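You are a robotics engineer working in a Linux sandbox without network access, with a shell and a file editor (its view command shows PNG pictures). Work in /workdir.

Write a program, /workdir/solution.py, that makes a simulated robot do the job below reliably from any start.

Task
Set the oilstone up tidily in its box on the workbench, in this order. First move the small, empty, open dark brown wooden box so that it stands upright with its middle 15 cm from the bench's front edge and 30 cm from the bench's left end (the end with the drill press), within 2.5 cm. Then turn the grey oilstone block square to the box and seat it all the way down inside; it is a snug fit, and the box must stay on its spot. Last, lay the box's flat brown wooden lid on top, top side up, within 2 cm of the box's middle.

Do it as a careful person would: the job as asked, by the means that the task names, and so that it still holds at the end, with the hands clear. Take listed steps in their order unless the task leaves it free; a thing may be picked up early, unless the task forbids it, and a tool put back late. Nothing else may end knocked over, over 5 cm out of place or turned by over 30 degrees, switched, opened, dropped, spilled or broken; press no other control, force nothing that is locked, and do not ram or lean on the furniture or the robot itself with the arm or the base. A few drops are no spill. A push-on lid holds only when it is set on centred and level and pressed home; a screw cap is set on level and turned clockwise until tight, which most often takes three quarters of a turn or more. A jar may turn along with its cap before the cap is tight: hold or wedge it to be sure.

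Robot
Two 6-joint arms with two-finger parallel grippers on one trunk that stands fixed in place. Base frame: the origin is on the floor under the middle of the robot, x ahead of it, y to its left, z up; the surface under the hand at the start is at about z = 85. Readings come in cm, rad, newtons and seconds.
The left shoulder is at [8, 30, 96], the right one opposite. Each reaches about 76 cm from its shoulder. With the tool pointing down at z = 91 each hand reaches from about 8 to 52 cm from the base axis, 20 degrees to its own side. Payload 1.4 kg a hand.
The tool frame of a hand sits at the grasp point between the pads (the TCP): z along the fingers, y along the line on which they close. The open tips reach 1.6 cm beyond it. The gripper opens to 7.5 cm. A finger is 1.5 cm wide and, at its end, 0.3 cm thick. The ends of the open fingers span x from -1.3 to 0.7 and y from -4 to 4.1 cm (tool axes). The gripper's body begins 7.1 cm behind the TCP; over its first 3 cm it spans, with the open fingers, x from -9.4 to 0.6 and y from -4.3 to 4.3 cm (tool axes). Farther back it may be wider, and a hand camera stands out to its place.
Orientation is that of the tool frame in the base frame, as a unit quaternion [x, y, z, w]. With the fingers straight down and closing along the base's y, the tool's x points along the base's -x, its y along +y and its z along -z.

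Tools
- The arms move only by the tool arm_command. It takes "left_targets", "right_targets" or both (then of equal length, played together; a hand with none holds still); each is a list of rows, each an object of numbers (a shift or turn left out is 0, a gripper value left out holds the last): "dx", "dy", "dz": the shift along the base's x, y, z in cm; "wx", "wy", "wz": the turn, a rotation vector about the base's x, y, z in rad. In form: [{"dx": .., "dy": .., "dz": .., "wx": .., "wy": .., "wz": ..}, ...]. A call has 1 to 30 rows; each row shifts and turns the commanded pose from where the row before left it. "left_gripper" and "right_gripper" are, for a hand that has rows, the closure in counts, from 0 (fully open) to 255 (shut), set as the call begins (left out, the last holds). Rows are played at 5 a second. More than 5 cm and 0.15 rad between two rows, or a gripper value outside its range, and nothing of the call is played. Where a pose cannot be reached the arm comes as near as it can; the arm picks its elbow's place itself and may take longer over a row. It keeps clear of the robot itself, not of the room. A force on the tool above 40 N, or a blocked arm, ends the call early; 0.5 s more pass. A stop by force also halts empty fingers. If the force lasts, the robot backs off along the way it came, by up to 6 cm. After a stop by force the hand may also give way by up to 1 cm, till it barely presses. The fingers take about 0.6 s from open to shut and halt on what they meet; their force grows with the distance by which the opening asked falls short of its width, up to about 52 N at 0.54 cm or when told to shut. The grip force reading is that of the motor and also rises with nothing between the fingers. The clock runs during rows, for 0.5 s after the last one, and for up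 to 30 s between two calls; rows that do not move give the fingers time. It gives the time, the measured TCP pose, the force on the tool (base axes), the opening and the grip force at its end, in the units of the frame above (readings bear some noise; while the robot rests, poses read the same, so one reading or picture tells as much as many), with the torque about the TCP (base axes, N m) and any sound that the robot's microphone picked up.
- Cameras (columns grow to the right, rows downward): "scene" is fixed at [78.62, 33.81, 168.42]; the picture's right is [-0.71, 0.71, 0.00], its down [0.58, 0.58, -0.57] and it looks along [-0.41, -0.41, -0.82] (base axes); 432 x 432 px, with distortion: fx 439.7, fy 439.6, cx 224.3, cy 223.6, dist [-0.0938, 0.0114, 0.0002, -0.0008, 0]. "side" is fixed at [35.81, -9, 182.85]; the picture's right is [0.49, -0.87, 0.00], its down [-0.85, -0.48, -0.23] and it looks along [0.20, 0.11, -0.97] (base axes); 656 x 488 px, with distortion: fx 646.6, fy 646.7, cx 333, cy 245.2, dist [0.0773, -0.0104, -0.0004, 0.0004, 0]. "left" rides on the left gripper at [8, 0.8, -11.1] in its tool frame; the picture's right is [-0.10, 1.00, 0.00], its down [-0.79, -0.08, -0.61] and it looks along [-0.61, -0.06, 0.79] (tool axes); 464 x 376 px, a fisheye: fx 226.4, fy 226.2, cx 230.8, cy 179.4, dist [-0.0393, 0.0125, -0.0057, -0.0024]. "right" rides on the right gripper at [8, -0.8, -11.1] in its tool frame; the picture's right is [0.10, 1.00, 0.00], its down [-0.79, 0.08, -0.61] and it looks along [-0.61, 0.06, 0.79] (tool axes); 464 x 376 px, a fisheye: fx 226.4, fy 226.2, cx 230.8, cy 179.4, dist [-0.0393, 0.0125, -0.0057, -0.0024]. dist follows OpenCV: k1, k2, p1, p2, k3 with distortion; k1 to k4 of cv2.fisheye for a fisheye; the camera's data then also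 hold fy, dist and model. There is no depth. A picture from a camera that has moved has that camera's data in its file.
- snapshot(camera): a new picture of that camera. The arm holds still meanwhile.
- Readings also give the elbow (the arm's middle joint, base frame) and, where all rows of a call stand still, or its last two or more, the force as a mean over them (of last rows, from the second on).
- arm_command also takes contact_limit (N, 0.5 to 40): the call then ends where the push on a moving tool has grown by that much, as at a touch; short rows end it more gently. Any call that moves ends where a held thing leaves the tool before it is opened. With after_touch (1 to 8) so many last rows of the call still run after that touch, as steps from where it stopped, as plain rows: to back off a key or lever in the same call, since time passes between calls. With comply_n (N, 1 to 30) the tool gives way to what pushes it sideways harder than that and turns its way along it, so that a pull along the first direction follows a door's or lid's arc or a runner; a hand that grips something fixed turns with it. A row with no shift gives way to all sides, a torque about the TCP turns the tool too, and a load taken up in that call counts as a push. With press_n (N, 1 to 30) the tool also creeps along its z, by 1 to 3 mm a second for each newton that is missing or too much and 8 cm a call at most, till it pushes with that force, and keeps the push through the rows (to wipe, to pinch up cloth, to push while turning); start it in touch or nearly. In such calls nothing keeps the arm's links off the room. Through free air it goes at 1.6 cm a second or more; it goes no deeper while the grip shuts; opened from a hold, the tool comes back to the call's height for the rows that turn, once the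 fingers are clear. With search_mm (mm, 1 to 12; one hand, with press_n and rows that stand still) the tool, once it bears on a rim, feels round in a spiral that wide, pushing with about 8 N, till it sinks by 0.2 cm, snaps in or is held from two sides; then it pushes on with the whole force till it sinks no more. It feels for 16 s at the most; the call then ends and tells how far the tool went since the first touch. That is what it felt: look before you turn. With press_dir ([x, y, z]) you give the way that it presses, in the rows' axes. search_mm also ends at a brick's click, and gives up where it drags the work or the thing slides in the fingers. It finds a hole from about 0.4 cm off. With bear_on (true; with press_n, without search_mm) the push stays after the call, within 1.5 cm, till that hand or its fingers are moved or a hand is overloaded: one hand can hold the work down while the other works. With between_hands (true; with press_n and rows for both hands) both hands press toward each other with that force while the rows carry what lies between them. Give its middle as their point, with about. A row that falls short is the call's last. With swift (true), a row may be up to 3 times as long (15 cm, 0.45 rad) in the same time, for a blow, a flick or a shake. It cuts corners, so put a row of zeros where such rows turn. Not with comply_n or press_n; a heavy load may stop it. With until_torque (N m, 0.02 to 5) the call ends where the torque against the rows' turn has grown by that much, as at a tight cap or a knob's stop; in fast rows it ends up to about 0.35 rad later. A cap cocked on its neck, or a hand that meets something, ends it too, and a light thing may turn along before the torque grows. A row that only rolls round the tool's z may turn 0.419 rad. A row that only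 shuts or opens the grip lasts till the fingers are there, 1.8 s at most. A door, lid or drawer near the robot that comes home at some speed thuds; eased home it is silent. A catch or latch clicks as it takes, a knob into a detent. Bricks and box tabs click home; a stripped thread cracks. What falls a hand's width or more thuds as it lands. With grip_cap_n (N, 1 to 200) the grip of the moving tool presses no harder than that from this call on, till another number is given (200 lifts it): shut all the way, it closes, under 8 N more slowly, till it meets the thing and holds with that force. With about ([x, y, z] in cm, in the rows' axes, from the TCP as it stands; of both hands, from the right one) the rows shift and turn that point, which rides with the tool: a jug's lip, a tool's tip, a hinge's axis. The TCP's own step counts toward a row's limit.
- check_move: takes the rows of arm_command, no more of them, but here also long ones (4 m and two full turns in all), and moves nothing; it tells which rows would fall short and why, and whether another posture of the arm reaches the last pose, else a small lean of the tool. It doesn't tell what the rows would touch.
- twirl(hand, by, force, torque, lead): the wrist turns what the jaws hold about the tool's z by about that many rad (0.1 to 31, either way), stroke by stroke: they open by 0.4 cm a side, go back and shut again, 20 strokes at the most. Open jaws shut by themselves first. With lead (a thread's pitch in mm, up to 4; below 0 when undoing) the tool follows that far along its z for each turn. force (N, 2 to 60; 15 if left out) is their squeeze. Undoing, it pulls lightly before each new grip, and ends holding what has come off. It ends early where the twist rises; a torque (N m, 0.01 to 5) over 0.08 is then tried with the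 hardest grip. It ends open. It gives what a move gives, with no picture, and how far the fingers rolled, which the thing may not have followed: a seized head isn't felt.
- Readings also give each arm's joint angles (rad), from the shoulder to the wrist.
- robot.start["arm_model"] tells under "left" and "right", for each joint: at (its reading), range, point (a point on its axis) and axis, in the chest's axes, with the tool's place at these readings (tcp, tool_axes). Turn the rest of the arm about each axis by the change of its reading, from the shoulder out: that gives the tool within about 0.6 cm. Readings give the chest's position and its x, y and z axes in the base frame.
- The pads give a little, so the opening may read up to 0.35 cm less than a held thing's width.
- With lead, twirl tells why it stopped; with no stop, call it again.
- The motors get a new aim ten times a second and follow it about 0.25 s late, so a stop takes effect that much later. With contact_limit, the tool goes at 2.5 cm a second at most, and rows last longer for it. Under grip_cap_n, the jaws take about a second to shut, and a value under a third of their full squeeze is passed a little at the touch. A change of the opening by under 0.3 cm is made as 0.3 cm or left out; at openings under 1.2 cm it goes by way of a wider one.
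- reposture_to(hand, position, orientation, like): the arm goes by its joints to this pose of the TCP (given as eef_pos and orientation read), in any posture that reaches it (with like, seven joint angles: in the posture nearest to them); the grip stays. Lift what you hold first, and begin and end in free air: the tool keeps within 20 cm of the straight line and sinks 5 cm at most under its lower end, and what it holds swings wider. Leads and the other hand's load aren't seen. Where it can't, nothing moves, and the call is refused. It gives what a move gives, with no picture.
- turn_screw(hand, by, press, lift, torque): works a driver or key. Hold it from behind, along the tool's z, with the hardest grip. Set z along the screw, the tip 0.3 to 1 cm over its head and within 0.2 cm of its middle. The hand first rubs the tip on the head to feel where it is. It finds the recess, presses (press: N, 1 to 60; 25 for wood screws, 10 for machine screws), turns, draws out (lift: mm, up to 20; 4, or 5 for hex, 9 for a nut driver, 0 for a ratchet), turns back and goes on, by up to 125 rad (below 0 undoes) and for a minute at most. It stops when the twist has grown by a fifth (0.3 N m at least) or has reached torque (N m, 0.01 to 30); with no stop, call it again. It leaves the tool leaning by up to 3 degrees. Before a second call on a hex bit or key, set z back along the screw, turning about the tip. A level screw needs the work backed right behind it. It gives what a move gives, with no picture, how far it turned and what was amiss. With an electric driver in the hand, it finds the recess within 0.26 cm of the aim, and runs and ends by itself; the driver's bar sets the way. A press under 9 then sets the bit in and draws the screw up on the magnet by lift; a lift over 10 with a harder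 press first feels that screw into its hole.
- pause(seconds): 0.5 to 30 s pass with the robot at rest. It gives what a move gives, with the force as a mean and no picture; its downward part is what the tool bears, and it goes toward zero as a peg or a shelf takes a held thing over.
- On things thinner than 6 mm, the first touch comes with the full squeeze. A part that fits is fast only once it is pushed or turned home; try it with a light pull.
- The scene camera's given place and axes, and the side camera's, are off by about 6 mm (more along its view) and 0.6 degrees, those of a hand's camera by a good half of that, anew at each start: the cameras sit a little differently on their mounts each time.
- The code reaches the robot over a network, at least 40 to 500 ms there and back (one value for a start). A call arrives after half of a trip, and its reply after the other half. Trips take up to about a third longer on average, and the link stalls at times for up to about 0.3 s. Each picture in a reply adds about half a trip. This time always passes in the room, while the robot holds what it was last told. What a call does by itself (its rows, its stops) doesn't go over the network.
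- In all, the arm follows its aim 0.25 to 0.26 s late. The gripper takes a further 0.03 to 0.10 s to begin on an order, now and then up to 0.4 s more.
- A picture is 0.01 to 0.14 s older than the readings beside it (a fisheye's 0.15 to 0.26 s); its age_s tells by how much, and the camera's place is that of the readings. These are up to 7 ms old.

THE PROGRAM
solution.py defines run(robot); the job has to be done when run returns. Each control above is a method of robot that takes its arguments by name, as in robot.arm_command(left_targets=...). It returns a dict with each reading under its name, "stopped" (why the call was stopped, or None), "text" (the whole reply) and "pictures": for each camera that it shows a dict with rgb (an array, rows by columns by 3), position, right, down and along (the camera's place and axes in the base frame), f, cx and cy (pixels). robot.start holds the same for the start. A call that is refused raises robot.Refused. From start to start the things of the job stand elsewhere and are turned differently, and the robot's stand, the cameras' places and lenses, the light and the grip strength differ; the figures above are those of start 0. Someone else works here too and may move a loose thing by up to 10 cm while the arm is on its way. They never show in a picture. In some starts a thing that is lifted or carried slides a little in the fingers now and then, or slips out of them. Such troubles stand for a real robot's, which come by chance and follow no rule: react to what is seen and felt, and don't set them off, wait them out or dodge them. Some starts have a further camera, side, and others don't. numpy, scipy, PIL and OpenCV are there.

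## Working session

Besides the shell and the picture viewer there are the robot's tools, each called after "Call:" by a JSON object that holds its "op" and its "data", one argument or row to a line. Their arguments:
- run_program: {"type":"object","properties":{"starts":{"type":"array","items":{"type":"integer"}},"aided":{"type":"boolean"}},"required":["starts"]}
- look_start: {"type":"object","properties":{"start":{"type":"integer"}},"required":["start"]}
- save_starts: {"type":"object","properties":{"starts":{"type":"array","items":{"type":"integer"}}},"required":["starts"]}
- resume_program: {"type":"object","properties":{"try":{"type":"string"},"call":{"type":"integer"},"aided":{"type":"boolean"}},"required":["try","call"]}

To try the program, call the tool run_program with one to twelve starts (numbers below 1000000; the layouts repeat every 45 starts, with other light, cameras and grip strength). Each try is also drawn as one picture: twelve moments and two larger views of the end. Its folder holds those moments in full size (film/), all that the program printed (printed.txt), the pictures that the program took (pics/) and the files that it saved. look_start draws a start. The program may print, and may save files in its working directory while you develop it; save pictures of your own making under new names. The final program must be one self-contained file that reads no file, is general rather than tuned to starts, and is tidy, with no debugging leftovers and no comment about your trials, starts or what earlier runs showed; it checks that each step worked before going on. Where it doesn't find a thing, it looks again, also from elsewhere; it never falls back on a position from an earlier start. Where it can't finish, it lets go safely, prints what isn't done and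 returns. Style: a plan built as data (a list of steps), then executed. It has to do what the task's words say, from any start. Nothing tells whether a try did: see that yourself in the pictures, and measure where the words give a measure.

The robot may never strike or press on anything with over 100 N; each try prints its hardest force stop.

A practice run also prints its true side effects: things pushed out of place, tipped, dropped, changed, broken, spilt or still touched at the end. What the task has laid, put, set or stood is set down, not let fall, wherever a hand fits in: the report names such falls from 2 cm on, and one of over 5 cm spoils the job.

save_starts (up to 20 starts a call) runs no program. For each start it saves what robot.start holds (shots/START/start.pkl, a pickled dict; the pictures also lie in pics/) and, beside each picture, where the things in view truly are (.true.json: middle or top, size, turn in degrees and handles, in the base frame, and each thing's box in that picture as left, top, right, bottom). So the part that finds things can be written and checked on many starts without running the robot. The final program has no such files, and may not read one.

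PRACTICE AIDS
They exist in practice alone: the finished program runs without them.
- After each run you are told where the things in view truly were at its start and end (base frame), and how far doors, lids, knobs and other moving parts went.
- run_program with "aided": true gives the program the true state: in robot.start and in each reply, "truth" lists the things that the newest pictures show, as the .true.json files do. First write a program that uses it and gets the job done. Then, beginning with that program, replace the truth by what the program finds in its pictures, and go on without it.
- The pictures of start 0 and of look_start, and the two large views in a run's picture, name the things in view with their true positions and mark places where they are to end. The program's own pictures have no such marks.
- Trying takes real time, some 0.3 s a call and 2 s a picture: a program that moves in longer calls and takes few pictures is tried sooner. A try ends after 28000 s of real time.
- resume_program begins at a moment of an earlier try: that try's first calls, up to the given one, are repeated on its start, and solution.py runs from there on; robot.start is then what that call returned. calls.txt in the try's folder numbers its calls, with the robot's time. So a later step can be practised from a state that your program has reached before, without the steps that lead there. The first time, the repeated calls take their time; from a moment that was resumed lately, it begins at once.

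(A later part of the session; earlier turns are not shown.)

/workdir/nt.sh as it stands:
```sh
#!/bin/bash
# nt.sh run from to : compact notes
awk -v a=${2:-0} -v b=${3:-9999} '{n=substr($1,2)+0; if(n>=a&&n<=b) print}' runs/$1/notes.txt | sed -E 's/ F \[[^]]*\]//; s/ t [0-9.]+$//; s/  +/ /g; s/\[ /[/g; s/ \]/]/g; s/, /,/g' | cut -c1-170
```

Call:
{"op": "run_program", "data": {
  "starts": [13,18,16,19,20,21],
  "aided": true
}}

```text
start 13: the program ran to its end; ended at 265 s after 158 calls; force stops 0; side effects: none; picture: runs/024_start13/film.png
truly, at the start (base frame, cm): oilstone box middle [61.1, -5.8, 86.3], turned -21.0 degrees; workbench left end top [58.0, 16.0, 85.0], turned -90.0 degrees; oilstone middle [52.4, 30.0, 86.3], turned 125.0 degrees; oilstone box top [61.1, -5.8, 85.5], turned -21.0 degrees; oilstone box lid middle [62.4, -16.2, 85.5], turned 177.0 degrees; lid blank middle [73.0, -31.0, 85.5], turned -90.0 degrees; needle file middle [71.7, -41.5, 85.1], turned -86.0 degrees; raw lid casting middle [73.0, -21.5, 85.7], turned -90.0 degrees; lid blank middle [74.5, -26.5, 85.5], turned -90.0 degrees; raw lid casting middle [74.5, -17.5, 85.7], turned -90.0 degrees; safety goggles middle [80.0, 25.0, 88.7], turned -75.0 degrees; silicone lid mould middle [78.0, -40.0, 86.6], turned -90.0 degrees; mixing cup middle [76.0, -12.5, 87.4], turned -90.0 degrees; stirring stick middle [80.0, -21.5, 85.1], turned -82.0 degrees; kitchen scale tare button middle [74.5, -2.5, 86.9], slid to -0.0 (shut 0.0, open 0.2)
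truly, at the end (base frame, cm): oilstone box middle [60.2, 8.7, 86.3], turned -21.0 degrees; workbench left end top [58.0, 16.0, 85.0], turned -90.0 degrees; oilstone middle [60.3, 8.7, 86.8], turned 159.0 degrees; oilstone box top [60.2, 8.7, 85.5], turned -21.0 degrees; oilstone box lid middle [60.2, 8.6, 88.7], turned -21.0 degrees
truly, parts that move: kitchen scale tare button slides from 0 (shut) to 2 (open) mm: -0 at the start, -0 to -0 on the way, -0 at the end; drill press switch turns from -24 (shut) to 24 (open) degrees: -24 at the start, -24 to -24 on the way, -24 at the end; drill chuck turns from 0 (shut) to 360 (open) degrees: 0 at the start, 0 to 0 on the way, 0 at the end; drill quill slides from 0 (shut) to 34 (open) mm: -0 at the start, -0 to -0 on the way, -0 at the end; drill feed lever turns from 0 (shut) to 80 (open) degrees: -0 at the start, -0 to -0 on the way, -0 at the end; disc sander switch turns from -24 (shut) to 24 (open) degrees: -24 at the start, -24 to -24 on the way, -24 at the end
(no side camera)
(dropped lid [ 2.9 -0.1  4.2] )
Setback: the lid has left the fingers
The oilstone is set up in its box.
calls 159

start 18: the program ran to its end; ended at 649 s after 317 calls; force stops 0; side effects: none; picture: runs/024_start18/film.png
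truly, at the start (base frame, cm): oilstone box middle [62.5, -17.7, 86.3], turned 46.0 degrees; workbench left end top [53.0, 11.0, 85.0], turned -90.0 degrees; oilstone middle [57.8, 12.6, 86.3], turned 139.0 degrees; oilstone box top [62.5, -17.7, 85.5], turned 46.0 degrees; oilstone box lid middle [56.6, -38.9, 85.5], turned -150.0 degrees; raw lid casting middle [68.0, -26.5, 85.7], turned -90.0 degrees; lid blank middle [68.0, -36.0, 85.5], turned -90.0 degrees; lid blank middle [69.5, -31.5, 85.5], turned -90.0 degrees; raw lid casting middle [69.5, -22.5, 85.7], turned -90.0 degrees; needle file middle [66.7, -46.5, 85.1], turned -86.0 degrees; mixing cup middle [71.0, -17.5, 87.4], turned -90.0 degrees; safety goggles middle [75.0, 20.0, 88.7], turned -75.0 degrees; stirring stick middle [75.0, -26.5, 85.1], turned -82.0 degrees; silicone lid mould middle [73.0, -45.0, 86.6], turned -90.0 degrees; kitchen scale tare button middle [69.5, -7.5, 86.9], slid to -0.0 (shut 0.0, open 0.2); part-a resin bottle middle [81.5, -35.0, 90.6], turned -80.0 degrees
truly, at the end (base frame, cm): oilstone box middle [54.8, 3.2, 86.3], turned 2.0 degrees; workbench left end top [53.0, 11.0, 85.0], turned -90.0 degrees; oilstone middle [54.9, 3.1, 86.8], turned -178.0 degrees; oilstone box top [54.8, 3.2, 85.5], turned 2.0 degrees; oilstone box lid middle [57.5, 7.3, 87.4], turned 173.0 degrees
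truly, parts that move: kitchen scale tare button slides from 0 (shut) to 2 (open) mm: -0 at the start, -0 to -0 on the way, -0 at the end; drill press switch turns from -24 (shut) to 24 (open) degrees: -24 at the start, -24 to -24 on the way, -24 at the end; drill feed lever turns from 0 (shut) to 80 (open) degrees: -0 at the start, -0 to -0 on the way, -0 at the end; drill quill slides from 0 (shut) to 34 (open) mm: -0 at the start, -0 to -0 on the way, -0 at the end; drill chuck turns from 0 (shut) to 360 (open) degrees: 0 at the start, 0 to 0 on the way, 0 at the end; disc sander switch turns from -24 (shut) to 24 (open) degrees: -24 at the start, -24 to -24 on the way, -24 at the end
(no side camera)
(dropped stone [-1.2 -0.2  4.8] )
Setback: the stone has left the fingers
Setback: the stone is not where it was
Setback: the fingers have missed the stone
Setback: the stone is not where it was
Setback: the stone is not where it was
Setback: the stone is not where it was
Setback: the stone is not where it was
Setback: the stone is not where it was
Setback: the fingers have missed the stone
Setback: the stone is not where it was
Setback: the stone is not where it was
(dropped lid [1.  1.3 5.2] )
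Setback: the lid has left the fingers
Setback: the right hand does not get where it should
Not done: lay the lid on top
calls 318

start 16: the program ran to its end; ended at 274 s after 170 calls; force stops 0; side effects: none; picture: runs/024_start16/film.png
truly, at the start (base frame, cm): oilstone box middle [61.5, -11.8, 86.3], turned -178.0 degrees; workbench left end top [58.0, 11.0, 85.0], turned -90.0 degrees; oilstone middle [62.0, 26.1, 86.3], turned 96.0 degrees; oilstone box top [61.5, -11.8, 85.5], turned -178.0 degrees; oilstone box lid middle [56.3, -24.8, 85.5], turned 145.0 degrees; raw lid casting middle [73.0, -26.5, 85.7], turned -90.0 degrees; lid blank middle [73.0, -36.0, 85.5], turned -90.0 degrees; lid blank middle [74.5, -31.5, 85.5], turned -90.0 degrees; raw lid casting middle [74.5, -22.5, 85.7], turned -90.0 degrees; needle file middle [71.7, -46.5, 85.1], turned -86.0 degrees; mixing cup middle [76.0, -17.5, 87.4], turned -90.0 degrees; safety goggles middle [80.0, 20.0, 88.7], turned -75.0 degrees; stirring stick middle [80.0, -26.5, 85.1], turned -82.0 degrees; silicone lid mould middle [78.0, -45.0, 86.6], turned -90.0 degrees; kitchen scale tare button middle [74.5, -7.5, 86.9], slid to -0.0 (shut 0.0, open 0.2)
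truly, at the end (base frame, cm): oilstone box middle [60.0, 3.7, 86.3], turned -130.0 degrees; workbench left end top [58.0, 11.0, 85.0], turned -90.0 degrees; oilstone middle [60.0, 3.6, 86.8], turned 50.0 degrees; oilstone box top [60.0, 3.7, 85.5], turned -130.0 degrees; oilstone box lid middle [58.5, 4.0, 88.5], turned -128.0 degrees
truly, parts that move: kitchen scale tare button slides from 0 (shut) to 2 (open) mm: -0 at the start, -0 to -0 on the way, -0 at the end; drill press switch turns from -24 (shut) to 24 (open) degrees: -24 at the start, -24 to -24 on the way, -24 at the end; drill chuck turns from 0 (shut) to 360 (open) degrees: 0 at the start, 0 to 0 on the way, 0 at the end; drill quill slides from 0 (shut) to 34 (open) mm: -0 at the start, -0 to -0 on the way, -0 at the end; drill feed lever turns from 0 (shut) to 80 (open) degrees: -0 at the start, -0 to -0 on the way, -0 at the end; disc sander switch turns from -24 (shut) to 24 (open) degrees: -24 at the start, -24 to -24 on the way, -24 at the end
Setback: the box is not where it was
(dropped stone [-0.3  0.1  4.8] )
Setback: the stone has left the fingers
(dropped lid [ 0.5 -1.6  3.8] )
Setback: the lid has left the fingers
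The oilstone is set up in its box.
calls 171

start 19: the program ran to its end; ended at 509 s after 272 calls; force stops 0; side effects: none; picture: runs/024_start19/film.png
truly, at the start (base frame, cm): oilstone box middle [61.5, -6.0, 86.3], turned 134.0 degrees; workbench left end top [53.0, 21.0, 85.0], turned -90.0 degrees; oilstone middle [58.3, 33.8, 86.3], turned -176.0 degrees; oilstone box top [61.5, -6.0, 85.5], turned 134.0 degrees; oilstone box lid middle [49.2, -10.6, 85.5], turned 1.0 degrees; needle file middle [66.7, -36.5, 85.1], turned -86.0 degrees; lid blank middle [68.0, -26.0, 85.5], turned -90.0 degrees; lid blank middle [69.5, -21.5, 85.5], turned -90.0 degrees; raw lid casting middle [68.0, -16.5, 85.7], turned -90.0 degrees; safety goggles middle [75.0, 30.0, 88.7], turned -75.0 degrees; silicone lid mould middle [73.0, -35.0, 86.6], turned -90.0 degrees; raw lid casting middle [69.5, -12.5, 85.7], turned -90.0 degrees; stirring stick middle [75.0, -16.5, 85.1], turned -82.0 degrees; red marking pen middle [73.7, -47.4, 85.3], turned 136.0 degrees; mixing cup middle [71.0, -7.5, 87.4], turned -90.0 degrees; kitchen scale tare button middle [69.5, 2.5, 86.9], slid to -0.0 (shut 0.0, open 0.2)
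truly, at the end (base frame, cm): oilstone box middle [55.2, 12.3, 86.3], turned 169.0 degrees; workbench left end top [53.0, 21.0, 85.0], turned -90.0 degrees; oilstone middle [55.2, 12.3, 86.8], turned 169.0 degrees; oilstone box top [55.2, 12.3, 85.5], turned 169.0 degrees; oilstone box lid middle [53.8, 22.8, 85.5], turned 1.0 degrees
truly, parts that move: kitchen scale tare button slides from 0 (shut) to 2 (open) mm: -0 at the start, -0 to -0 on the way, -0 at the end; drill chuck turns from 0 (shut) to 360 (open) degrees: 0 at the start, 0 to 0 on the way, 0 at the end; drill feed lever turns from 0 (shut) to 80 (open) degrees: -0 at the start, -0 to -0 on the way, -0 at the end; drill quill slides from 0 (shut) to 34 (open) mm: -0 at the start, -0 to -0 on the way, -0 at the end; disc sander switch turns from -24 (shut) to 24 (open) degrees: -24 at the start, -24 to -24 on the way, -24 at the end; drill press switch turns from -24 (shut) to 24 (open) degrees: -24 at the start, -24 to -24 on the way, -24 at the end
(no side camera)
(dropped stone [ 1.4 -1.5  4.7] )
Setback: the stone has left the fingers
Setback: the box is not where it was
(dropped lid [-0.8 -1.8  4.1] )
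Setback: the lid has left the fingers
Setback: the left hand does not get where it should
Setback: the left hand does not get where it should
Setback: the left hand does not get where it should
Setback: the left hand does not get where it should
Setback: the left hand does not get where it should
Setback: the left hand does not get where it should
Setback: the left hand does not get where it should
Setback: the left hand does not get where it should
Not done: put the box on its spot; lay the lid on top
calls 273

start 20: the program ran to its end; ended at 500 s after 215 calls; force stops 0; side effects: none; picture: runs/024_start20/film.png
truly, at the start (base frame, cm): oilstone box middle [56.5, -14.4, 86.3], turned 74.0 degrees; workbench left end top [53.0, 11.0, 85.0], turned -90.0 degrees; oilstone middle [49.4, 14.6, 86.3], turned 162.0 degrees; oilstone box top [56.5, -14.4, 85.5], turned 74.0 degrees; oilstone box lid middle [58.6, -35.8, 85.5], turned 100.0 degrees; raw lid casting middle [68.0, -26.5, 85.7], turned -90.0 degrees; lid blank middle [68.0, -36.0, 85.5], turned -90.0 degrees; lid blank middle [69.5, -31.5, 85.5], turned -90.0 degrees; raw lid casting middle [69.5, -22.5, 85.7], turned -90.0 degrees; needle file middle [66.7, -46.5, 85.1], turned -86.0 degrees; mixing cup middle [71.0, -17.5, 87.4], turned -90.0 degrees; safety goggles middle [75.0, 20.0, 88.7], turned -75.0 degrees; stirring stick middle [75.0, -26.5, 85.1], turned -82.0 degrees; silicone lid mould middle [73.0, -45.0, 86.6], turned -90.0 degrees; kitchen scale tare button middle [69.5, -7.5, 86.9], slid to -0.0 (shut 0.0, open 0.2); part-a resin bottle middle [81.5, -35.0, 90.6], turned -80.0 degrees
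truly, at the end (base frame, cm): oilstone box middle [54.9, 2.4, 86.3], turned 139.0 degrees; workbench left end top [53.0, 11.0, 85.0], turned -90.0 degrees; oilstone middle [46.2, -9.0, 86.3], turned 131.0 degrees; oilstone box top [54.9, 2.4, 85.5], turned 139.0 degrees; oilstone box lid middle [58.6, -35.8, 85.5], turned 100.0 degrees
truly, parts that move: kitchen scale tare button slides from 0 (shut) to 2 (open) mm: -0 at the start, -0 to -0 on the way, -0 at the end; drill press switch turns from -24 (shut) to 24 (open) degrees: -24 at the start, -24 to -24 on the way, -24 at the end; drill chuck turns from 0 (shut) to 360 (open) degrees: 0 at the start, 0 to 0 on the way, 0 at the end; drill feed lever turns from 0 (shut) to 80 (open) degrees: -0 at the start, -0 to -0 on the way, -0 at the end; drill quill slides from 0 (shut) to 34 (open) mm: -0 at the start, -0 to -0 on the way, -0 at the end; disc sander switch turns from -24 (shut) to 24 (open) degrees: -24 at the start, -24 to -24 on the way, -24 at the end
Setback: the box is not where it was
(dropped stone [0.7 0.3 4. ] )
Setback: the stone has left the fingers
Setback: the stone is out of reach
Setback: the stone is out of reach
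Setback: the stone is out of reach
Setback: the stone is out of reach
Setback: the stone is out of reach
Setback: the stone is out of reach
Setback: the stone is out of reach
Setback: the stone is out of reach
Setback: the stone is out of reach
Setback: the stone is out of reach
Setback: the stone is out of reach
Setback: the stone is out of reach
Not done: seat the stone in the box; lay the lid on top
calls 216

start 21: the program ran to its end; ended at 703 s after 338 calls; force stops 0; side effects: none; picture: runs/024_start21/film.png
truly, at the start (base frame, cm): oilstone box middle [59.3, -4.2, 86.3], turned 78.0 degrees; workbench left end top [53.0, 16.0, 85.0], turned -90.0 degrees; oilstone middle [55.8, 19.4, 86.3], turned -14.0 degrees; oilstone box top [59.3, -4.2, 85.5], turned 78.0 degrees; oilstone box lid middle [49.6, -9.0, 85.5], turned 163.0 degrees; lid blank middle [68.0, -31.0, 85.5], turned -90.0 degrees; raw lid casting middle [68.0, -21.5, 85.7], turned -90.0 degrees; needle file middle [66.7, -41.5, 85.1], turned -86.0 degrees; lid blank middle [69.5, -26.5, 85.5], turned -90.0 degrees; raw lid casting middle [69.5, -17.5, 85.7], turned -90.0 degrees; safety goggles middle [75.0, 25.0, 88.7], turned -75.0 degrees; silicone lid mould middle [73.0, -40.0, 86.6], turned -90.0 degrees; mixing cup middle [71.0, -12.5, 87.4], turned -90.0 degrees; stirring stick middle [75.0, -21.5, 85.1], turned -82.0 degrees; kitchen scale tare button middle [69.5, -2.5, 86.9], slid to -0.0 (shut 0.0, open 0.2); red marking pen middle [73.7, -52.4, 85.3], turned 136.0 degrees
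truly, at the end (base frame, cm): oilstone box middle [55.0, 8.4, 86.3], turned 152.0 degrees; workbench left end top [53.0, 16.0, 85.0], turned -90.0 degrees; oilstone middle [55.0, 8.3, 86.8], turned -28.0 degrees; oilstone box top [55.0, 8.4, 85.5], turned 152.0 degrees; oilstone box lid middle [57.0, 7.6, 88.6], turned 150.0 degrees
truly, parts that move: kitchen scale tare button slides from 0 (shut) to 2 (open) mm: -0 at the start, -0 to -0 on the way, -0 at the end; drill press switch turns from -24 (shut) to 24 (open) degrees: -24 at the start, -24 to -24 on the way, -24 at the end; drill feed lever turns from 0 (shut) to 80 (open) degrees: -0 at the start, -0 to -0 on the way, -0 at the end; drill chuck turns from 0 (shut) to 360 (open) degrees: 0 at the start, 0 to 0 on the way, 0 at the end; drill quill slides from 0 (shut) to 34 (open) mm: -0 at the start, -0 to -0 on the way, -0 at the end; disc sander switch turns from -24 (shut) to 24 (open) degrees: -24 at the start, -24 to -24 on the way, -24 at the end; parts box lid turns from 0 (shut) to 105 (open) degrees: -0 at the start, -0 to -0 on the way, -0 at the end
(no side camera)
(dropped stone [ 0.7 -0.6  4.2] )
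Setback: the stone has left the fingers
Setback: the fingers have missed the box
Setback: nothing is felt under the hand
Setback: the stone is not where it was
(dropped lid [-1.8 -0.1  3.8] )
Setback: the lid has left the fingers
The oilstone is set up in its box.
calls 339
```

```bash
cd /workdir && ./nt.sh 024_start20 50 135 | grep -v -e ' cmd ' -e miss -e REPORT | cut -c1-190
```

```text
[50] snap left box:[55.0,2.5,86.3],139,t0 stone:[48.5,14.9,88.4],161,t1 lid:[58.6,-35.8,85.5],100,t0
[50] LOAD stone sc 0.66 d [-0.04 -0.01 -0.03] rot [0.2 -0.2 -0.1] at [48.84 14.66 87.24] y164.7 l0.9
[54] snap left box:[55.0,2.5,86.3],139,t0 stone:[59.6,9.3,89.2],136,t5 lid:[58.6,-35.8,85.5],100,t0
[54] LOAD stone sc 0.64 d [0.36 0.01 0.53] rot [-0.3 -3.1 0.2] at [59.74 9.12 88.08] y139.4 l2.9
[54] SIGHT left box sc 0.76 d [0. -0.29 0.09] rot [1.7 1.5 4.] off [-0.16 0.25 0.29] slant [1.7 -4.1 0.1]
[57] snap left box:[55.0,2.5,86.3],139,t0 stone:[54.0,2.1,90.8],139,t11 lid:[58.6,-35.8,85.5],100,t0
[57] LOAD stone sc 0.68 d [0. 0. 0.] rot [0. 0. 0.] at [53.51 2.26 89.7] y142.9 l11.1
[57] SIGHT left box sc 0.66 d [-0.56 0.39 0.08] rot [-0. -0.6 0.6] off [0.49 -0.14 0.22] slant [1.7 -3.5 0.1]
[59] FAULT drop stone [0.73 0.28 4.05] y0.3 l11.0
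[60] SETBACK the stone has left the fingers
[68] snap left box:[55.0,2.4,86.3],140,t0 stone:[55.1,2.3,88.9],134,t40 lid:[58.6,-35.8,85.5],100,t0
[68] SEATED stone False whole 0.52 part 0.27 [0.04 0.14 0.76] y-1.3 l4.4 far 0.8 tint [-0.82 -0.42 -0.15] 
[68] SIGHT left walls sc 0.74 d [0.29 -0.01 -0.1] rot [0.2 -0.6 0.3] off [0.3 -0.1 0.34] slant [1.5 -2.9 0.1]
[70] snap left box:[55.0,2.4,86.3],140,t0 stone:[55.1,2.3,88.9],134,t40 lid:[58.6,-35.8,85.5],100,t0
[70] SIGHT left walls sc 0.80 d [0.46 0.08 0.07] rot [-0.2 -1.3 -0.1] off [0.09 -0.22 0.33] slant [1.8 -1.6 0.]
[73] snap left box:[55.0,2.4,86.3],140,t0 stone:[55.1,2.3,88.9],134,t40 lid:[58.6,-35.8,85.5],100,t0
[73] SEATED stone False whole 0.48 part 0.30 [0.17 0.21 0.45] y0.8 l4.6 far 0.9 tint [-0.91 -0.3 -0.12] 
[73] SIGHT left walls sc 0.67 d [-0.84 0. -0.04] rot [-0.4 2.5 -1.] off [0.49 -0.3 0.35] slant [2.2 -4.1 0.1]
[73] NEAR stone None cpu 6.3
[75] snap scene box:[55.0,2.4,86.3],140,t0 stone:[55.1,2.3,88.9],134,t40 lid:[58.6,-35.8,85.5],100,t0
[76] snap side box:[55.0,2.4,86.3],140,t0 stone:[55.1,2.3,88.9],134,t40 lid:[58.6,-35.8,85.5],100,t0
[76] SURVEY spot [55.19 2.94] box: [55.44 2.32 85.] y139.5 l0.0 stone: [73.79 -45.78 85.] y125.8 l0.0 lid: [58.98 -36.12 85.] y100.5 l0.0
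[76] SETBACK the stone is out of reach
[78] snap left box:[55.0,2.4,86.3],140,t0 stone:[55.1,2.3,88.9],134,t40 lid:[58.6,-35.8,85.5],100,t0
[78] SEATED stone False whole 0.52 part 0.25 [0.08 0.15 0.48] y0.2 l2.9 far 0.9 tint [-0.89 -0.4 -0.15] 
[78] SIGHT left walls sc 0.74 d [-0.79 -0.24 -0.37] rot [-3. 1.2 4.2] off [0.6 -0.31 0.41] slant [3. -1.1 0.]
[81] snap left box:[55.0,2.4,86.3],140,t0 stone:[55.1,2.3,88.9],134,t40 lid:[58.6,-35.8,85.5],100,t0
[81] SEATED stone False whole 0.45 part 0.11 [0.05 0. -0.19] y-3.2 l1.8 far 0.4 tint [-2.05 -0.46 -0.12] 
[81] SIGHT left walls sc 0.80 d [0.39 0.17 0.03] rot [0.6 -0.1 4.] off [0.22 -0.38 0.39] slant [2.4 -1. 0.]
[83] snap left box:[55.0,2.4,86.3],140,t0 stone:[55.1,2.3,88.9],134,t40 lid:[58.6,-35.8,85.5],100,t0
[83] SEATED stone False whole 0.48 part 0.23 [0.01 -0.01 0.63] y1.2 l0.8 far 0.8 tint [-0.88 -0.32 -0.12] 
[83] SIGHT left walls sc 0.67 d [-0.75 0.21 -0.] rot [-1. 2.2 3.1] off [0.56 -0.77 0.39] slant [3.4 -3.2 0.]
[83] NEAR stone None cpu 6.0
[85] snap scene box:[55.0,2.4,86.3],140,t0 stone:[55.1,2.3,88.9],134,t40 lid:[58.6,-35.8,85.5],100,t0
[86] snap side box:[55.0,2.4,86.3],140,t0 stone:[55.1,2.3,88.9],134,t40 lid:[58.6,-35.8,85.5],100,t0
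[86] SURVEY spot [55.19 2.94] box: [55.45 2.34 85.] y139.5 l0.0 stone: [85.12 -29.93 85.] y47.8 l0.0 lid: [58.98 -36.11 85.] y100.5 l0.0
[86] SETBACK the stone is out of reach
[88] snap left box:[55.0,2.4,86.3],140,t0 stone:[55.1,2.3,88.9],134,t40 lid:[58.6,-35.8,85.5],100,t0
[88] SEATED stone False whole 0.49 part 0.26 [0.05 0.15 0.63] y-4.2 l2.7 far 1.0 tint [-0.9 -0.4 -0.15] 
[88] SIGHT left walls sc 0.73 d [-0.83 -0.32 -0.36] rot [-2.8 1.5 4.] off [0.59 -0.21 0.4] slant [2.9 -1.4 0.]
[91] snap left box:[55.0,2.4,86.3],140,t0 stone:[55.1,2.3,88.9],134,t40 lid:[58.6,-35.8,85.5],100,t0
[91] SEATED stone False whole 0.46 part 0.16 [0.02 -0. -0.04] y-3.5 l2.6 far 0.7 tint [-1.46 -0.46 -0.14] 
[91] SIGHT left walls sc 0.81 d [0.52 0.47 0.02] rot [0.7 0. 4.4] off [0.06 -0.56 0.39] slant [2.2 -1.4 0.]
[93] snap left box:[55.0,2.4,86.3],140,t0 stone:[55.1,2.3,88.9],134,t40 lid:[58.6,-35.8,85.5],100,t0
[93] SIGHT left walls sc 0.64 d [-0.84 -0.06 -0.01] rot [-0.7 2. 3.3] off [0.52 -0.64 0.41] slant [2.9 -3.4 0.]
[93] NEAR stone None cpu 5.5
[95] snap scene box:[55.0,2.4,86.3],140,t0 stone:[55.1,2.3,88.9],134,t40 lid:[58.6,-35.8,85.5],100,t0
[96] snap side box:[55.0,2.4,86.3],140,t0 stone:[55.1,2.3,88.9],134,t40 lid:[58.6,-35.8,85.5],100,t0
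[96] SURVEY spot [55.19 2.94] box: [55.44 2.33 85.] y139.5 l0.0 stone: [73.79 -45.78 85.] y126.0 l0.0 lid: [58.97 -36.11 85.] y100.5 l0.0
[96] SETBACK the stone is out of reach
[98] snap left box:[55.0,2.4,86.3],140,t0 stone:[55.1,2.3,88.9],134,t40 lid:[58.6,-35.8,85.5],100,t0
[98] SEATED stone False whole 0.51 part 0.24 [0.1 0.12 0.63] y0.8 l3.9 far 1.0 tint [-0.88 -0.39 -0.14] 
[98] SIGHT left walls sc 0.76 d [-0.81 -0.21 -0.37] rot [-2.7 0.9 4.6] off [0.66 -0.3 0.41] slant [2.8 -0.8 0.]
[100] snap left box:[55.0,2.4,86.3],140,t0 stone:[55.1,2.3,88.9],134,t40 lid:[58.6,-35.8,85.5],100,t0
[100] SEATED stone False whole 0.46 part 0.09 [0.06 0. -0.34] y-2.3 l1.3 far 0.4 tint [-2.6 -0.45 -0.09] 
[100] SIGHT left walls sc 0.81 d [0.39 0.1 0.01] rot [0.4 -0. 3.9] off [0.28 -0.31 0.4] slant [2.3 -0.8 0.]
[102] snap left box:[55.0,2.4,86.3],140,t0 stone:[55.1,2.3,88.9],134,t40 lid:[58.6,-35.8,85.5],100,t0
[102] SEATED stone False whole 0.51 part 0.19 [0.04 -0.03 0.33] y-1.8 l3.7 far 0.8 tint [-0.86 -0.32 -0.13] 
[102] SIGHT left walls sc 0.67 d [-0.73 0.2 -0.17] rot [1.2 3.2 4.3] off [0.39 -0.31 0.47] slant [1.3 -4.1 0.1]
[102] NEAR stone None cpu 5.2
[104] snap scene box:[55.0,2.4,86.3],140,t0 stone:[55.1,2.3,88.9],134,t40 lid:[58.6,-35.8,85.5],100,t0
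[105] snap side box:[55.0,2.4,86.3],140,t0 stone:[55.1,2.3,88.9],134,t40 lid:[58.6,-35.8,85.5],100,t0
[105] SURVEY spot [55.19 2.94] box: [55.45 2.33 85.] y139.6 l0.0 stone: [73.79 -45.79 85.] y125.8 l0.0 lid: [58.97 -36.11 85.] y100.5 l0.0
[105] SETBACK the stone is out of reach
[107] snap left box:[55.0,2.4,86.3],140,t0 stone:[55.1,2.3,88.9],134,t40 lid:[58.6,-35.8,85.5],100,t0
[107] SEATED stone False whole 0.52 part 0.30 [0.06 0.08 0.69] y-1.1 l7.3 far 1.0 tint [-0.88 -0.4 -0.15] 
[107] SIGHT left walls sc 0.74 d [-0.86 -0.31 -0.35] rot [-2.8 1.6 3.9] off [0.58 -0.21 0.39] slant [2.8 -1.5 0.]
[109] snap left box:[55.0,2.4,86.3],140,t0 stone:[55.1,2.3,88.9],134,t40 lid:[58.6,-35.8,85.5],100,t0
[109] SIGHT left walls sc 0.80 d [0.37 0.22 0.06] rot [0.4 -0.2 4.] off [0.25 -0.35 0.34] slant [2.4 -1.4 0.]
[111] snap left box:[55.0,2.4,86.3],140,t0 stone:[55.1,2.3,88.9],134,t40 lid:[58.6,-35.8,85.5],100,t0
[111] SEATED stone False whole 0.48 part 0.34 [0.2 0.17 0.44] y4.1 l4.2 far 0.8 tint [-0.88 -0.31 -0.13] 
[111] SIGHT left walls sc 0.67 d [-0.69 0.26 -0.08] rot [-0.3 2. 3.5] off [0.57 -0.68 0.39] slant [2.8 -3.3 0.]
[111] NEAR stone None cpu 5.1
[113] snap scene box:[55.0,2.4,86.3],140,t0 stone:[55.1,2.3,88.9],134,t40 lid:[58.6,-35.8,85.5],100,t0
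[114] snap side box:[55.0,2.4,86.3],140,t0 stone:[55.1,2.3,88.9],134,t40 lid:[58.6,-35.8,85.5],100,t0
[114] SURVEY spot [55.19 2.94] box: [55.45 2.33 85.] y139.6 l0.0 stone: [85.11 -29.93 85.] y47.5 l0.0 lid: [58.97 -36.11 85.] y100.5 l0.0
[114] SETBACK the stone is out of reach
[116] snap left box:[55.0,2.4,86.3],140,t0 stone:[55.1,2.3,88.9],134,t40 lid:[58.6,-35.8,85.5],100,t0
[116] SEATED stone False whole 0.54 part 0.25 [-0.01 0.14 0.57] y-1.6 l2.2 far 1.0 tint [-0.87 -0.4 -0.15] 
[116] SIGHT left walls sc 0.72 d [-0.8 -0.29 -0.48] rot [-1.8 2.2 4.7] off [0.41 -0.06 0.49] slant [1.9 -2.1 0.]
[118] snap left box:[55.0,2.4,86.3],140,t0 stone:[55.1,2.3,88.9],134,t40 lid:[58.6,-35.8,85.5],100,t0
[118] SIGHT left walls sc 0.79 d [0.28 0.27 0.18] rot [-0.2 -0.3 4.1] off [0.19 -0.36 0.33] slant [2.1 -1.8 -0.]
[120] snap left box:[55.0,2.4,86.3],140,t0 stone:[55.1,2.3,88.9],134,t40 lid:[58.6,-35.8,85.5],100,t0
[120] SEATED stone False whole 0.48 part 0.29 [0.04 0.12 0.42] y3.0 l3.1 far 0.7 tint [-0.88 -0.31 -0.12] 
[120] SIGHT left walls sc 0.65 d [-0.65 0.16 -0.11] rot [-0.6 1.8 3.2] off [0.49 -0.64 0.42] slant [2.7 -3.6 0.]
[120] NEAR stone None cpu 5.2
[122] snap scene box:[55.0,2.4,86.3],140,t0 stone:[55.1,2.3,88.9],134,t40 lid:[58.6,-35.8,85.5],100,t0
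[123] snap side box:[55.0,2.4,86.3],140,t0 stone:[55.1,2.3,88.9],134,t40 lid:[58.6,-35.8,85.5],100,t0
[123] SURVEY spot [55.19 2.94] box: [55.45 2.33 85.] y139.6 l0.0 stone: [73.93 -45.67 85.] y-138.3 l0.0 lid: [58.98 -36.12 85.] y100.8 l0.0
[123] SETBACK the stone is out of reach
[125] snap left box:[55.0,2.4,86.3],140,t0 stone:[55.1,2.3,88.9],134,t40 lid:[58.6,-35.8,85.5],100,t0
[125] SEATED stone False whole 0.49 part 0.24 [-0.04 0.06 0.78] y1.2 l1.5 far 1.0 tint [-0.88 -0.4 -0.14] 
[125] SIGHT left walls sc 0.73 d [-0.86 -0.28 -0.34] rot [-3. 1.1 4.2] off [0.68 -0.27 0.38] slant [3. -1. 0.]
[127] snap left box:[55.0,2.4,86.3],140,t0 stone:[55.1,2.3,88.9],134,t40 lid:[58.6,-35.8,85.5],100,t0
[127] SEATED stone False whole 0.46 part 0.11 [0.06 0. -0.24] y-3.3 l1.8 far 0.4 tint [-1.83 -0.46 -0.13] 
[127] SIGHT left walls sc 0.80 d [0.41 0.18 -0.] rot [0.5 0.2 3.9] off [0.22 -0.36 0.37] slant [2.5 -1.2 0.]
[129] snap left box:[55.0,2.4,86.3],140,t0 stone:[55.1,2.3,88.9],134,t40 lid:[58.6,-35.8,85.5],100,t0
[129] SEATED stone False whole 0.51 part 0.19 [0.02 -0.02 0.22] y-1.3 l3.0 far 0.8 tint [-0.88 -0.32 -0.12] 
[129] SIGHT left walls sc 0.66 d [-0.72 0.2 -0.19] rot [1.8 3.3 4.2] off [0.32 -0.26 0.45] slant [0.8 -4.5 0.1]
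[129] NEAR stone None cpu 4.9
[131] snap scene box:[55.0,2.4,86.3],140,t0 stone:[55.1,2.3,88.9],134,t40 lid:[58.6,-35.8,85.5],100,t0
[132] snap side box:[55.0,2.4,86.3],140,t0 stone:[55.1,2.3,88.9],134,t40 lid:[58.6,-35.8,85.5],100,t0
[132] SURVEY spot [55.19 2.94] box: [55.44 2.33 85.] y139.6 l0.0 stone: [85.13 -29.93 85.] y47.7 l0.0 lid: [58.98 -36.13 85.] y100.5 l0.0
[132] SETBACK the stone is out of reach
[134] snap left box:[55.0,2.4,86.3],140,t0 stone:[55.1,2.3,88.9],134,t40 lid:[58.6,-35.8,85.5],100,t0
[134] SEATED stone False whole 0.50 part 0.27 [0.06 0.1 0.65] y1.3 l3.8 far 1.0 tint [-0.88 -0.4 -0.14] 
[134] SIGHT left walls sc 0.73 d [-0.9 -0.29 -0.35] rot [-2.7 2.3 3.2] off [0.48 -0.23 0.37] slant [2.7 -2.2 0.]
```

```bash
cd /workdir && ./nt.sh 024_start19 45 235 | grep -v -e ' cmd ' -e miss -e REPORT -e LOAD -e LOWER | cut -c1-170 | awk '/snap/{s=$0; sub(/^[^ ]* snap [a-z]* /,"",s); if(s==p) next; p=s} {print}'
```

```text
[46] snap left box:[54.8,12.9,86.3],148,t0 stone:[57.8,33.9,88.8],-176,t0 lid:[49.2,-10.6,85.5],1,t0
[50] snap left box:[54.8,12.9,86.3],148,t0 stone:[58.0,21.1,90.2],148,t0 lid:[49.2,-10.6,85.5],1,t0
[50] SIGHT left box sc 0.71 d [-0.17 -0.78 -0.19] rot [0.9 0.3 -0.1] off [-1.15 -0.17 0.4] slant [-1.3 -1.1 0.]
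[52] snap left box:[54.8,12.9,86.3],148,t0 stone:[53.7,12.1,90.8],147,t11 lid:[49.2,-10.6,85.5],1,t0
[52] SIGHT left box sc 0.65 d [-0.11 0.25 0.09] rot [-1.7 -0.5 -0.4] off [-0.98 -0.65 0.3] slant [0.4 -0.6 -0.]
[53] FAULT drop stone [1.39 -1.45 4.65] y0.4 l11.0
[54] SETBACK the stone has left the fingers
[61] snap left box:[54.8,12.9,86.3],146,t0 stone:[54.8,10.4,89.0],146,t0 lid:[49.2,-10.6,85.5],1,t0
[61] SEATED stone False whole 0.54 part 0.39 [-0.06 -0.08 0.46] y0.8 l5.4 far 0.2 tint [-1.28 -0.32 -0.12] 
[61] SIGHT left walls sc 0.76 d [0.19 0.16 -0.03] rot [0.6 -0.6 0.1] off [-1.05 -0.7 0.35] slant [-0.2 0. -0.]
[63] SIGHT left walls sc 0.63 d [0.08 0.22 -0.21] rot [0.8 0.5 -0.4] off [-1.23 -0.77 0.54] slant [-1. -0.5 -0.]
[65] SEATED stone False whole 0.50 part 0.41 [-0.06 -0.06 0.13] y-0.6 l1.8 far 0.3 tint [-2.49 -0.27 -0.09] 
[65] SIGHT left walls sc 0.63 d [1.38 -2.37 0.47] rot [-1.7 -0.1 -1.] off [-2.61 1.29 0.19] slant [0.7 -0.5 -0.]
[65] NEAR stone None cpu 7.0
[69] SURVEY spot [54.2 11.89] box: [53.88 13.27 85.] y-34.9 l0.0 stone: [73.79 -38.35 85.] y117.1 l0.0 lid: [48.52 -11.52 85.] y1.2 l0.0
[69] PICK box left cost 2.5 tilt 30 twist 16 slack 8.5 -> twist 30 slack 6.9 lost 2.4 [54.2 11.89 85.] y-50.0 l0.0
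[71] SIGHT left box sc 0.56 d [1.15 -0.74 -0.6] rot [0.3 1.2 1.3] off [-1.4 0.8 0.48] slant [-0.3 -1.2 0.]
[73] snap left box:[54.8,12.8,86.3],147,t0 stone:[54.8,10.4,89.0],146,t0 lid:[49.2,-10.6,85.5],1,t0
[73] SIGHT left box sc 0.48 d [-0.12 0.04 0.04] rot [0.6 -0.2 0.3] off [-1.26 0.83 0.43] slant [-0.9 -1. 0.]
[76] snap left box:[57.9,16.7,86.3],149,t0 stone:[55.6,11.1,86.3],149,t0 lid:[49.2,-10.6,85.5],1,t0
[76] SIGHT left box sc 0.29 d [0.42 -1.03 0.16] rot [-0.9 -0.9 3.2] off [-1.26 0.83 0.43] slant [-0.9 -1. 0.]
[76] SETBACK the box is not where it was
[78] SIGHT left walls sc 0.56 d [1.47 -1.23 0.56] rot [-0.6 -0.7 3.7] off [-2.61 1.95 -0.07] slant [-0.2 -0.3 0.]
[80] SIGHT left walls sc 0.56 d [0.33 0.05 -0.66] rot [-0.5 0.2 3.] off [-2.97 1.81 0.57] slant [0.3 -0.4 0.]
[82] SEATED stone False whole 0.51 part 0.44 [-0.21 -0.18 0.77] y-0.9 l4.4 far 2.3 tint [-0.27 -0.5 -0.19] 
[82] SIGHT left walls sc 0.62 d [0.88 -3.36 -3.5] rot [-0.8 -0.1 2.7] off [-2.97 1.81 0.57] slant [0.3 -0.4 0.]
[82] NEAR stone [52.92 13.03 85.31] y-30.7 l0.9 mid [52.92 13.01 86.61] ok False cpu 3.8
[84] SURVEY spot [54.2 11.89] box: [57.07 15.77 85.] y148.6 l0.0 stone: [54.83 10.23 85.] y149.2 l0.0 lid: [48.53 -11.51 85.] y1.2 l0.0
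[84] PICK stone right cost 7.2 tilt 50 twist 20 slack 4.4 -> twist 2 slack 10.7 lost 2.3 [45.7 11.91 85.] y135.0 l0.0
[86] SIGHT right stone sc 0.79 d [0.9 0.59 -0.98] rot [-0.6 1.2 2.7] off [-1.15 -0.73 0.86] slant [0.6 -1.2 0.]
[88] SIGHT right stone sc 0.72 d [0.19 0.16 0.12] rot [0.2 -0.3 -0.1] off [-1.3 -0.86 0.76] slant [0.5 -0.9 0.]
[90] SIGHT right stone sc 0.68 d [0. -0.02 0.1] rot [-0.1 0.1 -0.5] off [-1.31 -0.85 0.66] slant [0.5 -1. 0.]
[95] snap right box:[57.9,16.7,86.3],149,t0 stone:[55.3,10.8,89.1],149,t0 lid:[49.2,-10.6,85.5],1,t0
[102] snap right box:[57.9,16.7,86.3],149,t0 stone:[45.2,12.4,89.2],134,t2 lid:[49.2,-10.6,85.5],1,t0
[117] snap left box:[57.9,16.7,86.3],149,t0 stone:[46.1,13.5,86.3],134,t0 lid:[49.2,-10.6,85.5],1,t0
[117] SEATED stone False whole 0.56 part 0.48 [-0.07 0.21 0.41] y-1.4 l1.5 far 1.4 tint [-1.57 -0.24 -0.03] 
[117] SIGHT left walls sc 0.74 d [1.12 0.86 -0.41] rot [0.9 -2.1 2.2] off [-0.73 -0.68 0.52] slant [-1. 2.1 0.]
[119] SEATED stone False whole 0.71 part 0.58 [0.11 0.1 0.64] y4.4 l5.8 far 0.2 tint [-1.53 -0.32 -0.03] 
[119] SIGHT left walls sc 0.74 d [-0.07 0.18 0.01] rot [-0.2 2. 0.6] off [-1.03 -0.89 0.45] slant [-0.8 0.1 -0.]
[121] SEATED stone False whole 0.58 part 0.54 [0.1 0.26 0.56] y0.1 l0.6 far 0.3 tint [-1.71 -0.13 0.02] 
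[121] SIGHT left walls sc 0.62 d [-0.11 -0.09 0.09] rot [-1.4 0.6 0.2] off [-1.03 -1.07 0.39] slant [0.6 -0.4 -0.]
[121] NEAR stone None cpu 6.3
[123] SURVEY spot [54.2 11.89] box: [57.07 15.83 85.] y149.0 l0.0 stone: [45.33 12.51 85.] y134.3 l0.0 lid: [48.53 -11.51 85.] y1.2 l0.0
[123] PICK box left cost 3.6 tilt 30 twist 16 slack 6.4 -> twist 11 slack 7.9 lost 0.7 [54.2 11.89 85.] y170.0 l0.0
[125] SIGHT left box sc 0.54 d [0.95 0.64 -0.63] rot [1.3 1.7 0.4] off [-1.28 -0.37 0.45] slant [-1.3 -1.7 0.]
[127] SIGHT left box sc 0.57 d [-0.09 0.12 0.06] rot [-0.2 -0.7 0.3] off [-1.11 -0.52 0.42] slant [-1.1 -1. 0.]
[129] SIGHT left box sc 0.66 d [-0.02 0.01 0.01] rot [-0.3 -0. -0.4] off [-1.08 -0.57 0.42] slant [-0.8 -0.9 0.]
[136] snap left box:[57.5,16.9,88.5],149,t0 stone:[46.1,13.5,86.3],134,t0 lid:[49.2,-10.6,85.5],1,t0
[140] snap left box:[54.0,12.6,88.9],170,t1 stone:[46.1,13.5,86.3],134,t0 lid:[49.2,-10.6,85.5],1,t0
[150] snap left box:[54.8,12.5,86.3],170,t0 stone:[46.1,13.5,86.3],134,t0 lid:[49.2,-10.6,85.5],1,t0
[150] SEATED stone False whole 0.57 part 0.44 [0.05 -0.04 0.47] y-0.4 l5.6 far 0.2 tint [-1.43 -0.28 -0.02] 
[150] SIGHT left walls sc 0.74 d [0.07 -0.02 0.19] rot [-0.5 -0.7 0.1] off [-1.04 -0.63 0.25] slant [-0.3 -0.3 0.]
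[152] SEATED stone False whole 0.61 part 0.53 [0.04 0.14 0.45] y0.2 l5.5 far 0.3 tint [-1.32 -0.33 -0.04] 
[152] SIGHT left walls sc 0.76 d [-0.06 -0.1 -0.14] rot [-0.6 0.8 -0.7] off [-1.13 -0.64 0.36] slant [0.3 -1.1 -0.]
[154] SEATED stone False whole 0.62 part 0.61 [0.1 -0.06 0.64] y3.3 l6.3 far 0.3 tint [-1.77 -0.14 0.02] 
[154] SIGHT left walls sc 0.60 d [-0.03 -0.21 -0.13] rot [-1. -1. -0.9] off [-0.91 -0.64 0.54] slant [1.3 -0.1 -0.]
[154] NEAR stone None cpu 5.5
[156] SURVEY spot [54.2 11.89] box: [54.04 11.55 85.] y170.3 l0.0 stone: [45.34 12.53 85.] y134.1 l0.0 lid: [48.52 -11.51 85.] y1.2 l0.0
[156] PICK stone left cost 3.4 tilt 45 twist 22 slack 21.3 -> twist 11 slack 8.5 lost 0.2 [54.16 11.38 88.39] y170.3 l11.3
[158] SIGHT left stone sc 0.78 d [1. 0.67 -0.37] rot [0.3 0. -0.3] off [-1. -0.61 0.35] slant [-0.3 -0. 0.]
[160] SIGHT left stone sc 0.76 d [0.05 0. -0.06] rot [-0.1 0.2 0.1] off [-1.07 -0.63 0.41] slant [-0.2 -0.2 -0.]
[162] SIGHT left stone sc 0.69 d [0.03 -0.01 0.12] rot [0.1 0.4 -0.3] off [-1.13 -0.61 0.28] slant [-0.2 -0.6 -0.]
[167] snap left box:[54.8,12.5,86.3],170,t0 stone:[45.5,13.7,88.6],134,t1 lid:[49.2,-10.6,85.5],1,t0
[171] snap left box:[54.8,12.5,86.3],170,t0 stone:[54.4,20.3,90.1],170,t1 lid:[49.2,-10.6,85.5],1,t0
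[171] SIGHT left box sc 0.65 d [0.29 0.24 -0.15] rot [0.8 0.9 0.3] off [-1.53 -0.76 0.3] slant [-1. -1.5 0.]
[173] snap left box:[54.8,12.5,86.3],170,t0 stone:[54.2,13.9,90.7],171,t12 lid:[49.2,-10.6,85.5],1,t0
[173] SIGHT left box sc 0.68 d [-0.26 -0.01 0.07] rot [0.1 -1.7 0.6] off [-1.06 -0.73 0.26] slant [-1.2 0.2 0.]
[176] snap left box:[54.8,12.5,86.3],170,t0 stone:[54.4,13.0,90.0],172,t11 lid:[49.2,-10.6,85.5],1,t0
[176] SIGHT left box sc 0.69 d [0.1 -0.01 0.06] rot [-0.7 -0.4 -0.5] off [-1.11 -0.8 0.21] slant [-0.5 0.5 0.]
[190] snap left box:[55.2,12.3,86.3],169,t0 stone:[55.1,12.3,86.8],169,t0 lid:[49.2,-10.6,85.5],1,t0
[190] SEATED stone True whole 0.75 part 0.65 [0.11 0. 0.55] y-1.2 l0.6 far 0.3 tint [-0.29 -0.6 -0.22] 
[192] SURVEY spot [54.2 11.89] lid: [48.52 -11.52 85.] y1.2 l0.0 filled: [54.41 11.37 85.] y169.9 l0.0
[192] PICK lid left cost 4.8 tilt 45 twist 46 slack 2.6 -> twist 11 slack 13.4 lost 0.3 [54.41 11.37 87.7] y-10.1 l0.0
[194] SIGHT left lid sc 0.73 d [0.85 0.93 0.16] rot [-0.1 1.7 -0.3] off [-1.14 -0.95 -0.33] slant [0.1 -1.7 0.]
[196] SIGHT left lid sc 0.77 d [0.11 0.17 -0.14] rot [0.2 -0.1 0.1] off [-1.24 -1.1 -0.19] slant [-0. -1.6 0.]
[198] SIGHT left lid sc 0.81 d [0.01 -0.04 -0.05] rot [0.2 -0.7 0.2] off [-1.2 -1.05 -0.12] slant [-0.2 -0.9 0.]
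[202] snap left box:[55.2,12.3,86.3],169,t0 stone:[55.1,12.3,86.8],169,t0 lid:[49.3,-10.5,87.7],1,t1
[207] snap left box:[55.2,12.3,86.3],169,t0 stone:[55.1,12.3,86.8],169,t0 lid:[53.6,4.4,89.8],-11,t1
[207] SIGHT left filled sc 0.68 d [0.12 -0.07 -0.21] rot [-0.3 -1.2 -0.8] off [-1.19 -1.01 0.09] slant [0.1 0.4 0.]
[209] snap left box:[55.2,12.3,86.3],169,t0 stone:[55.1,12.3,86.8],169,t0 lid:[54.5,12.5,90.1],-12,t1
[209] SIGHT left filled sc 0.62 d [0.05 -0.02 -0.26] rot [-0.4 1.2 0.2] off [-1.38 -1.04 0.33] slant [0.5 -0.9 0.]
[211] snap left box:[55.2,12.3,86.3],169,t0 stone:[55.1,12.3,86.8],169,t0 lid:[55.0,12.3,89.1],-11,t4
[211] SIGHT left filled sc 0.66 d [-0.02 -0.06 0.02] rot [0.5 -0.5 0.2] off [-1.31 -0.93 0.32] slant [0.1 -0.4 0.]
[212] FAULT drop lid [-0.79 -1.84 4.09] y-0.7 l3.4
[213] SETBACK the lid has left the fingers
[219] snap left box:[55.2,12.3,86.3],169,t0 stone:[55.1,12.3,86.8],169,t0 lid:[54.0,10.7,88.5],-11,t13
[219] SIGHT left walls sc 0.42 d [0.15 -0.34 -0.93] rot [1.2 -1.1 -7.2] off [-1.31 -0.93 0.32] slant [0.1 -0.4 0.]
[221] SIGHT left walls sc 0.54 d [0.1 0.23 -1.65] rot [0.1 0.4 4.2] off [-1.5 -1.14 1.96] slant [-0. -0.8 0.]
[223] SIGHT left walls sc 0.37 d [-0.46 -0.38 0.87] rot [-1.2 -3.7 3.4] off [-1.5 -1.14 1.96] slant [-0. -0.8 0.]
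[227] SURVEY spot [54.2 11.89] lid: [51.81 11.68 85.] y-5.7 l0.0 filled: [80.06 -49.61 85.] y50.2 l0.0
[227] PICK lid left cost 0.4 tilt 20 twist 16 slack 5.9 -> twist 8 slack 8.6 lost 0.0 [52.24 23.89 85.] y0.0 l0.0
[229] SIGHT left lid sc 0.59 d [2.41 -0.88 2.56] rot [7.6 -8.6 -5.1] off [-1.11 1.93 -1.79] slant [-7.2 8.9 0.]
[231] SIGHT left lid sc 0.64 d [0.51 0.33 0.46] rot [0.4 0.3 -0.5] off [-1.65 1.64 -2.26] slant [-7.6 8.6 -0.]
[233] SIGHT left lid sc 0.65 d [0.36 0.39 0.13] rot [0.4 -0. 0.4] off [-2.01 1.28 -2.38] slant [-8. 8.6 -0.1]
```

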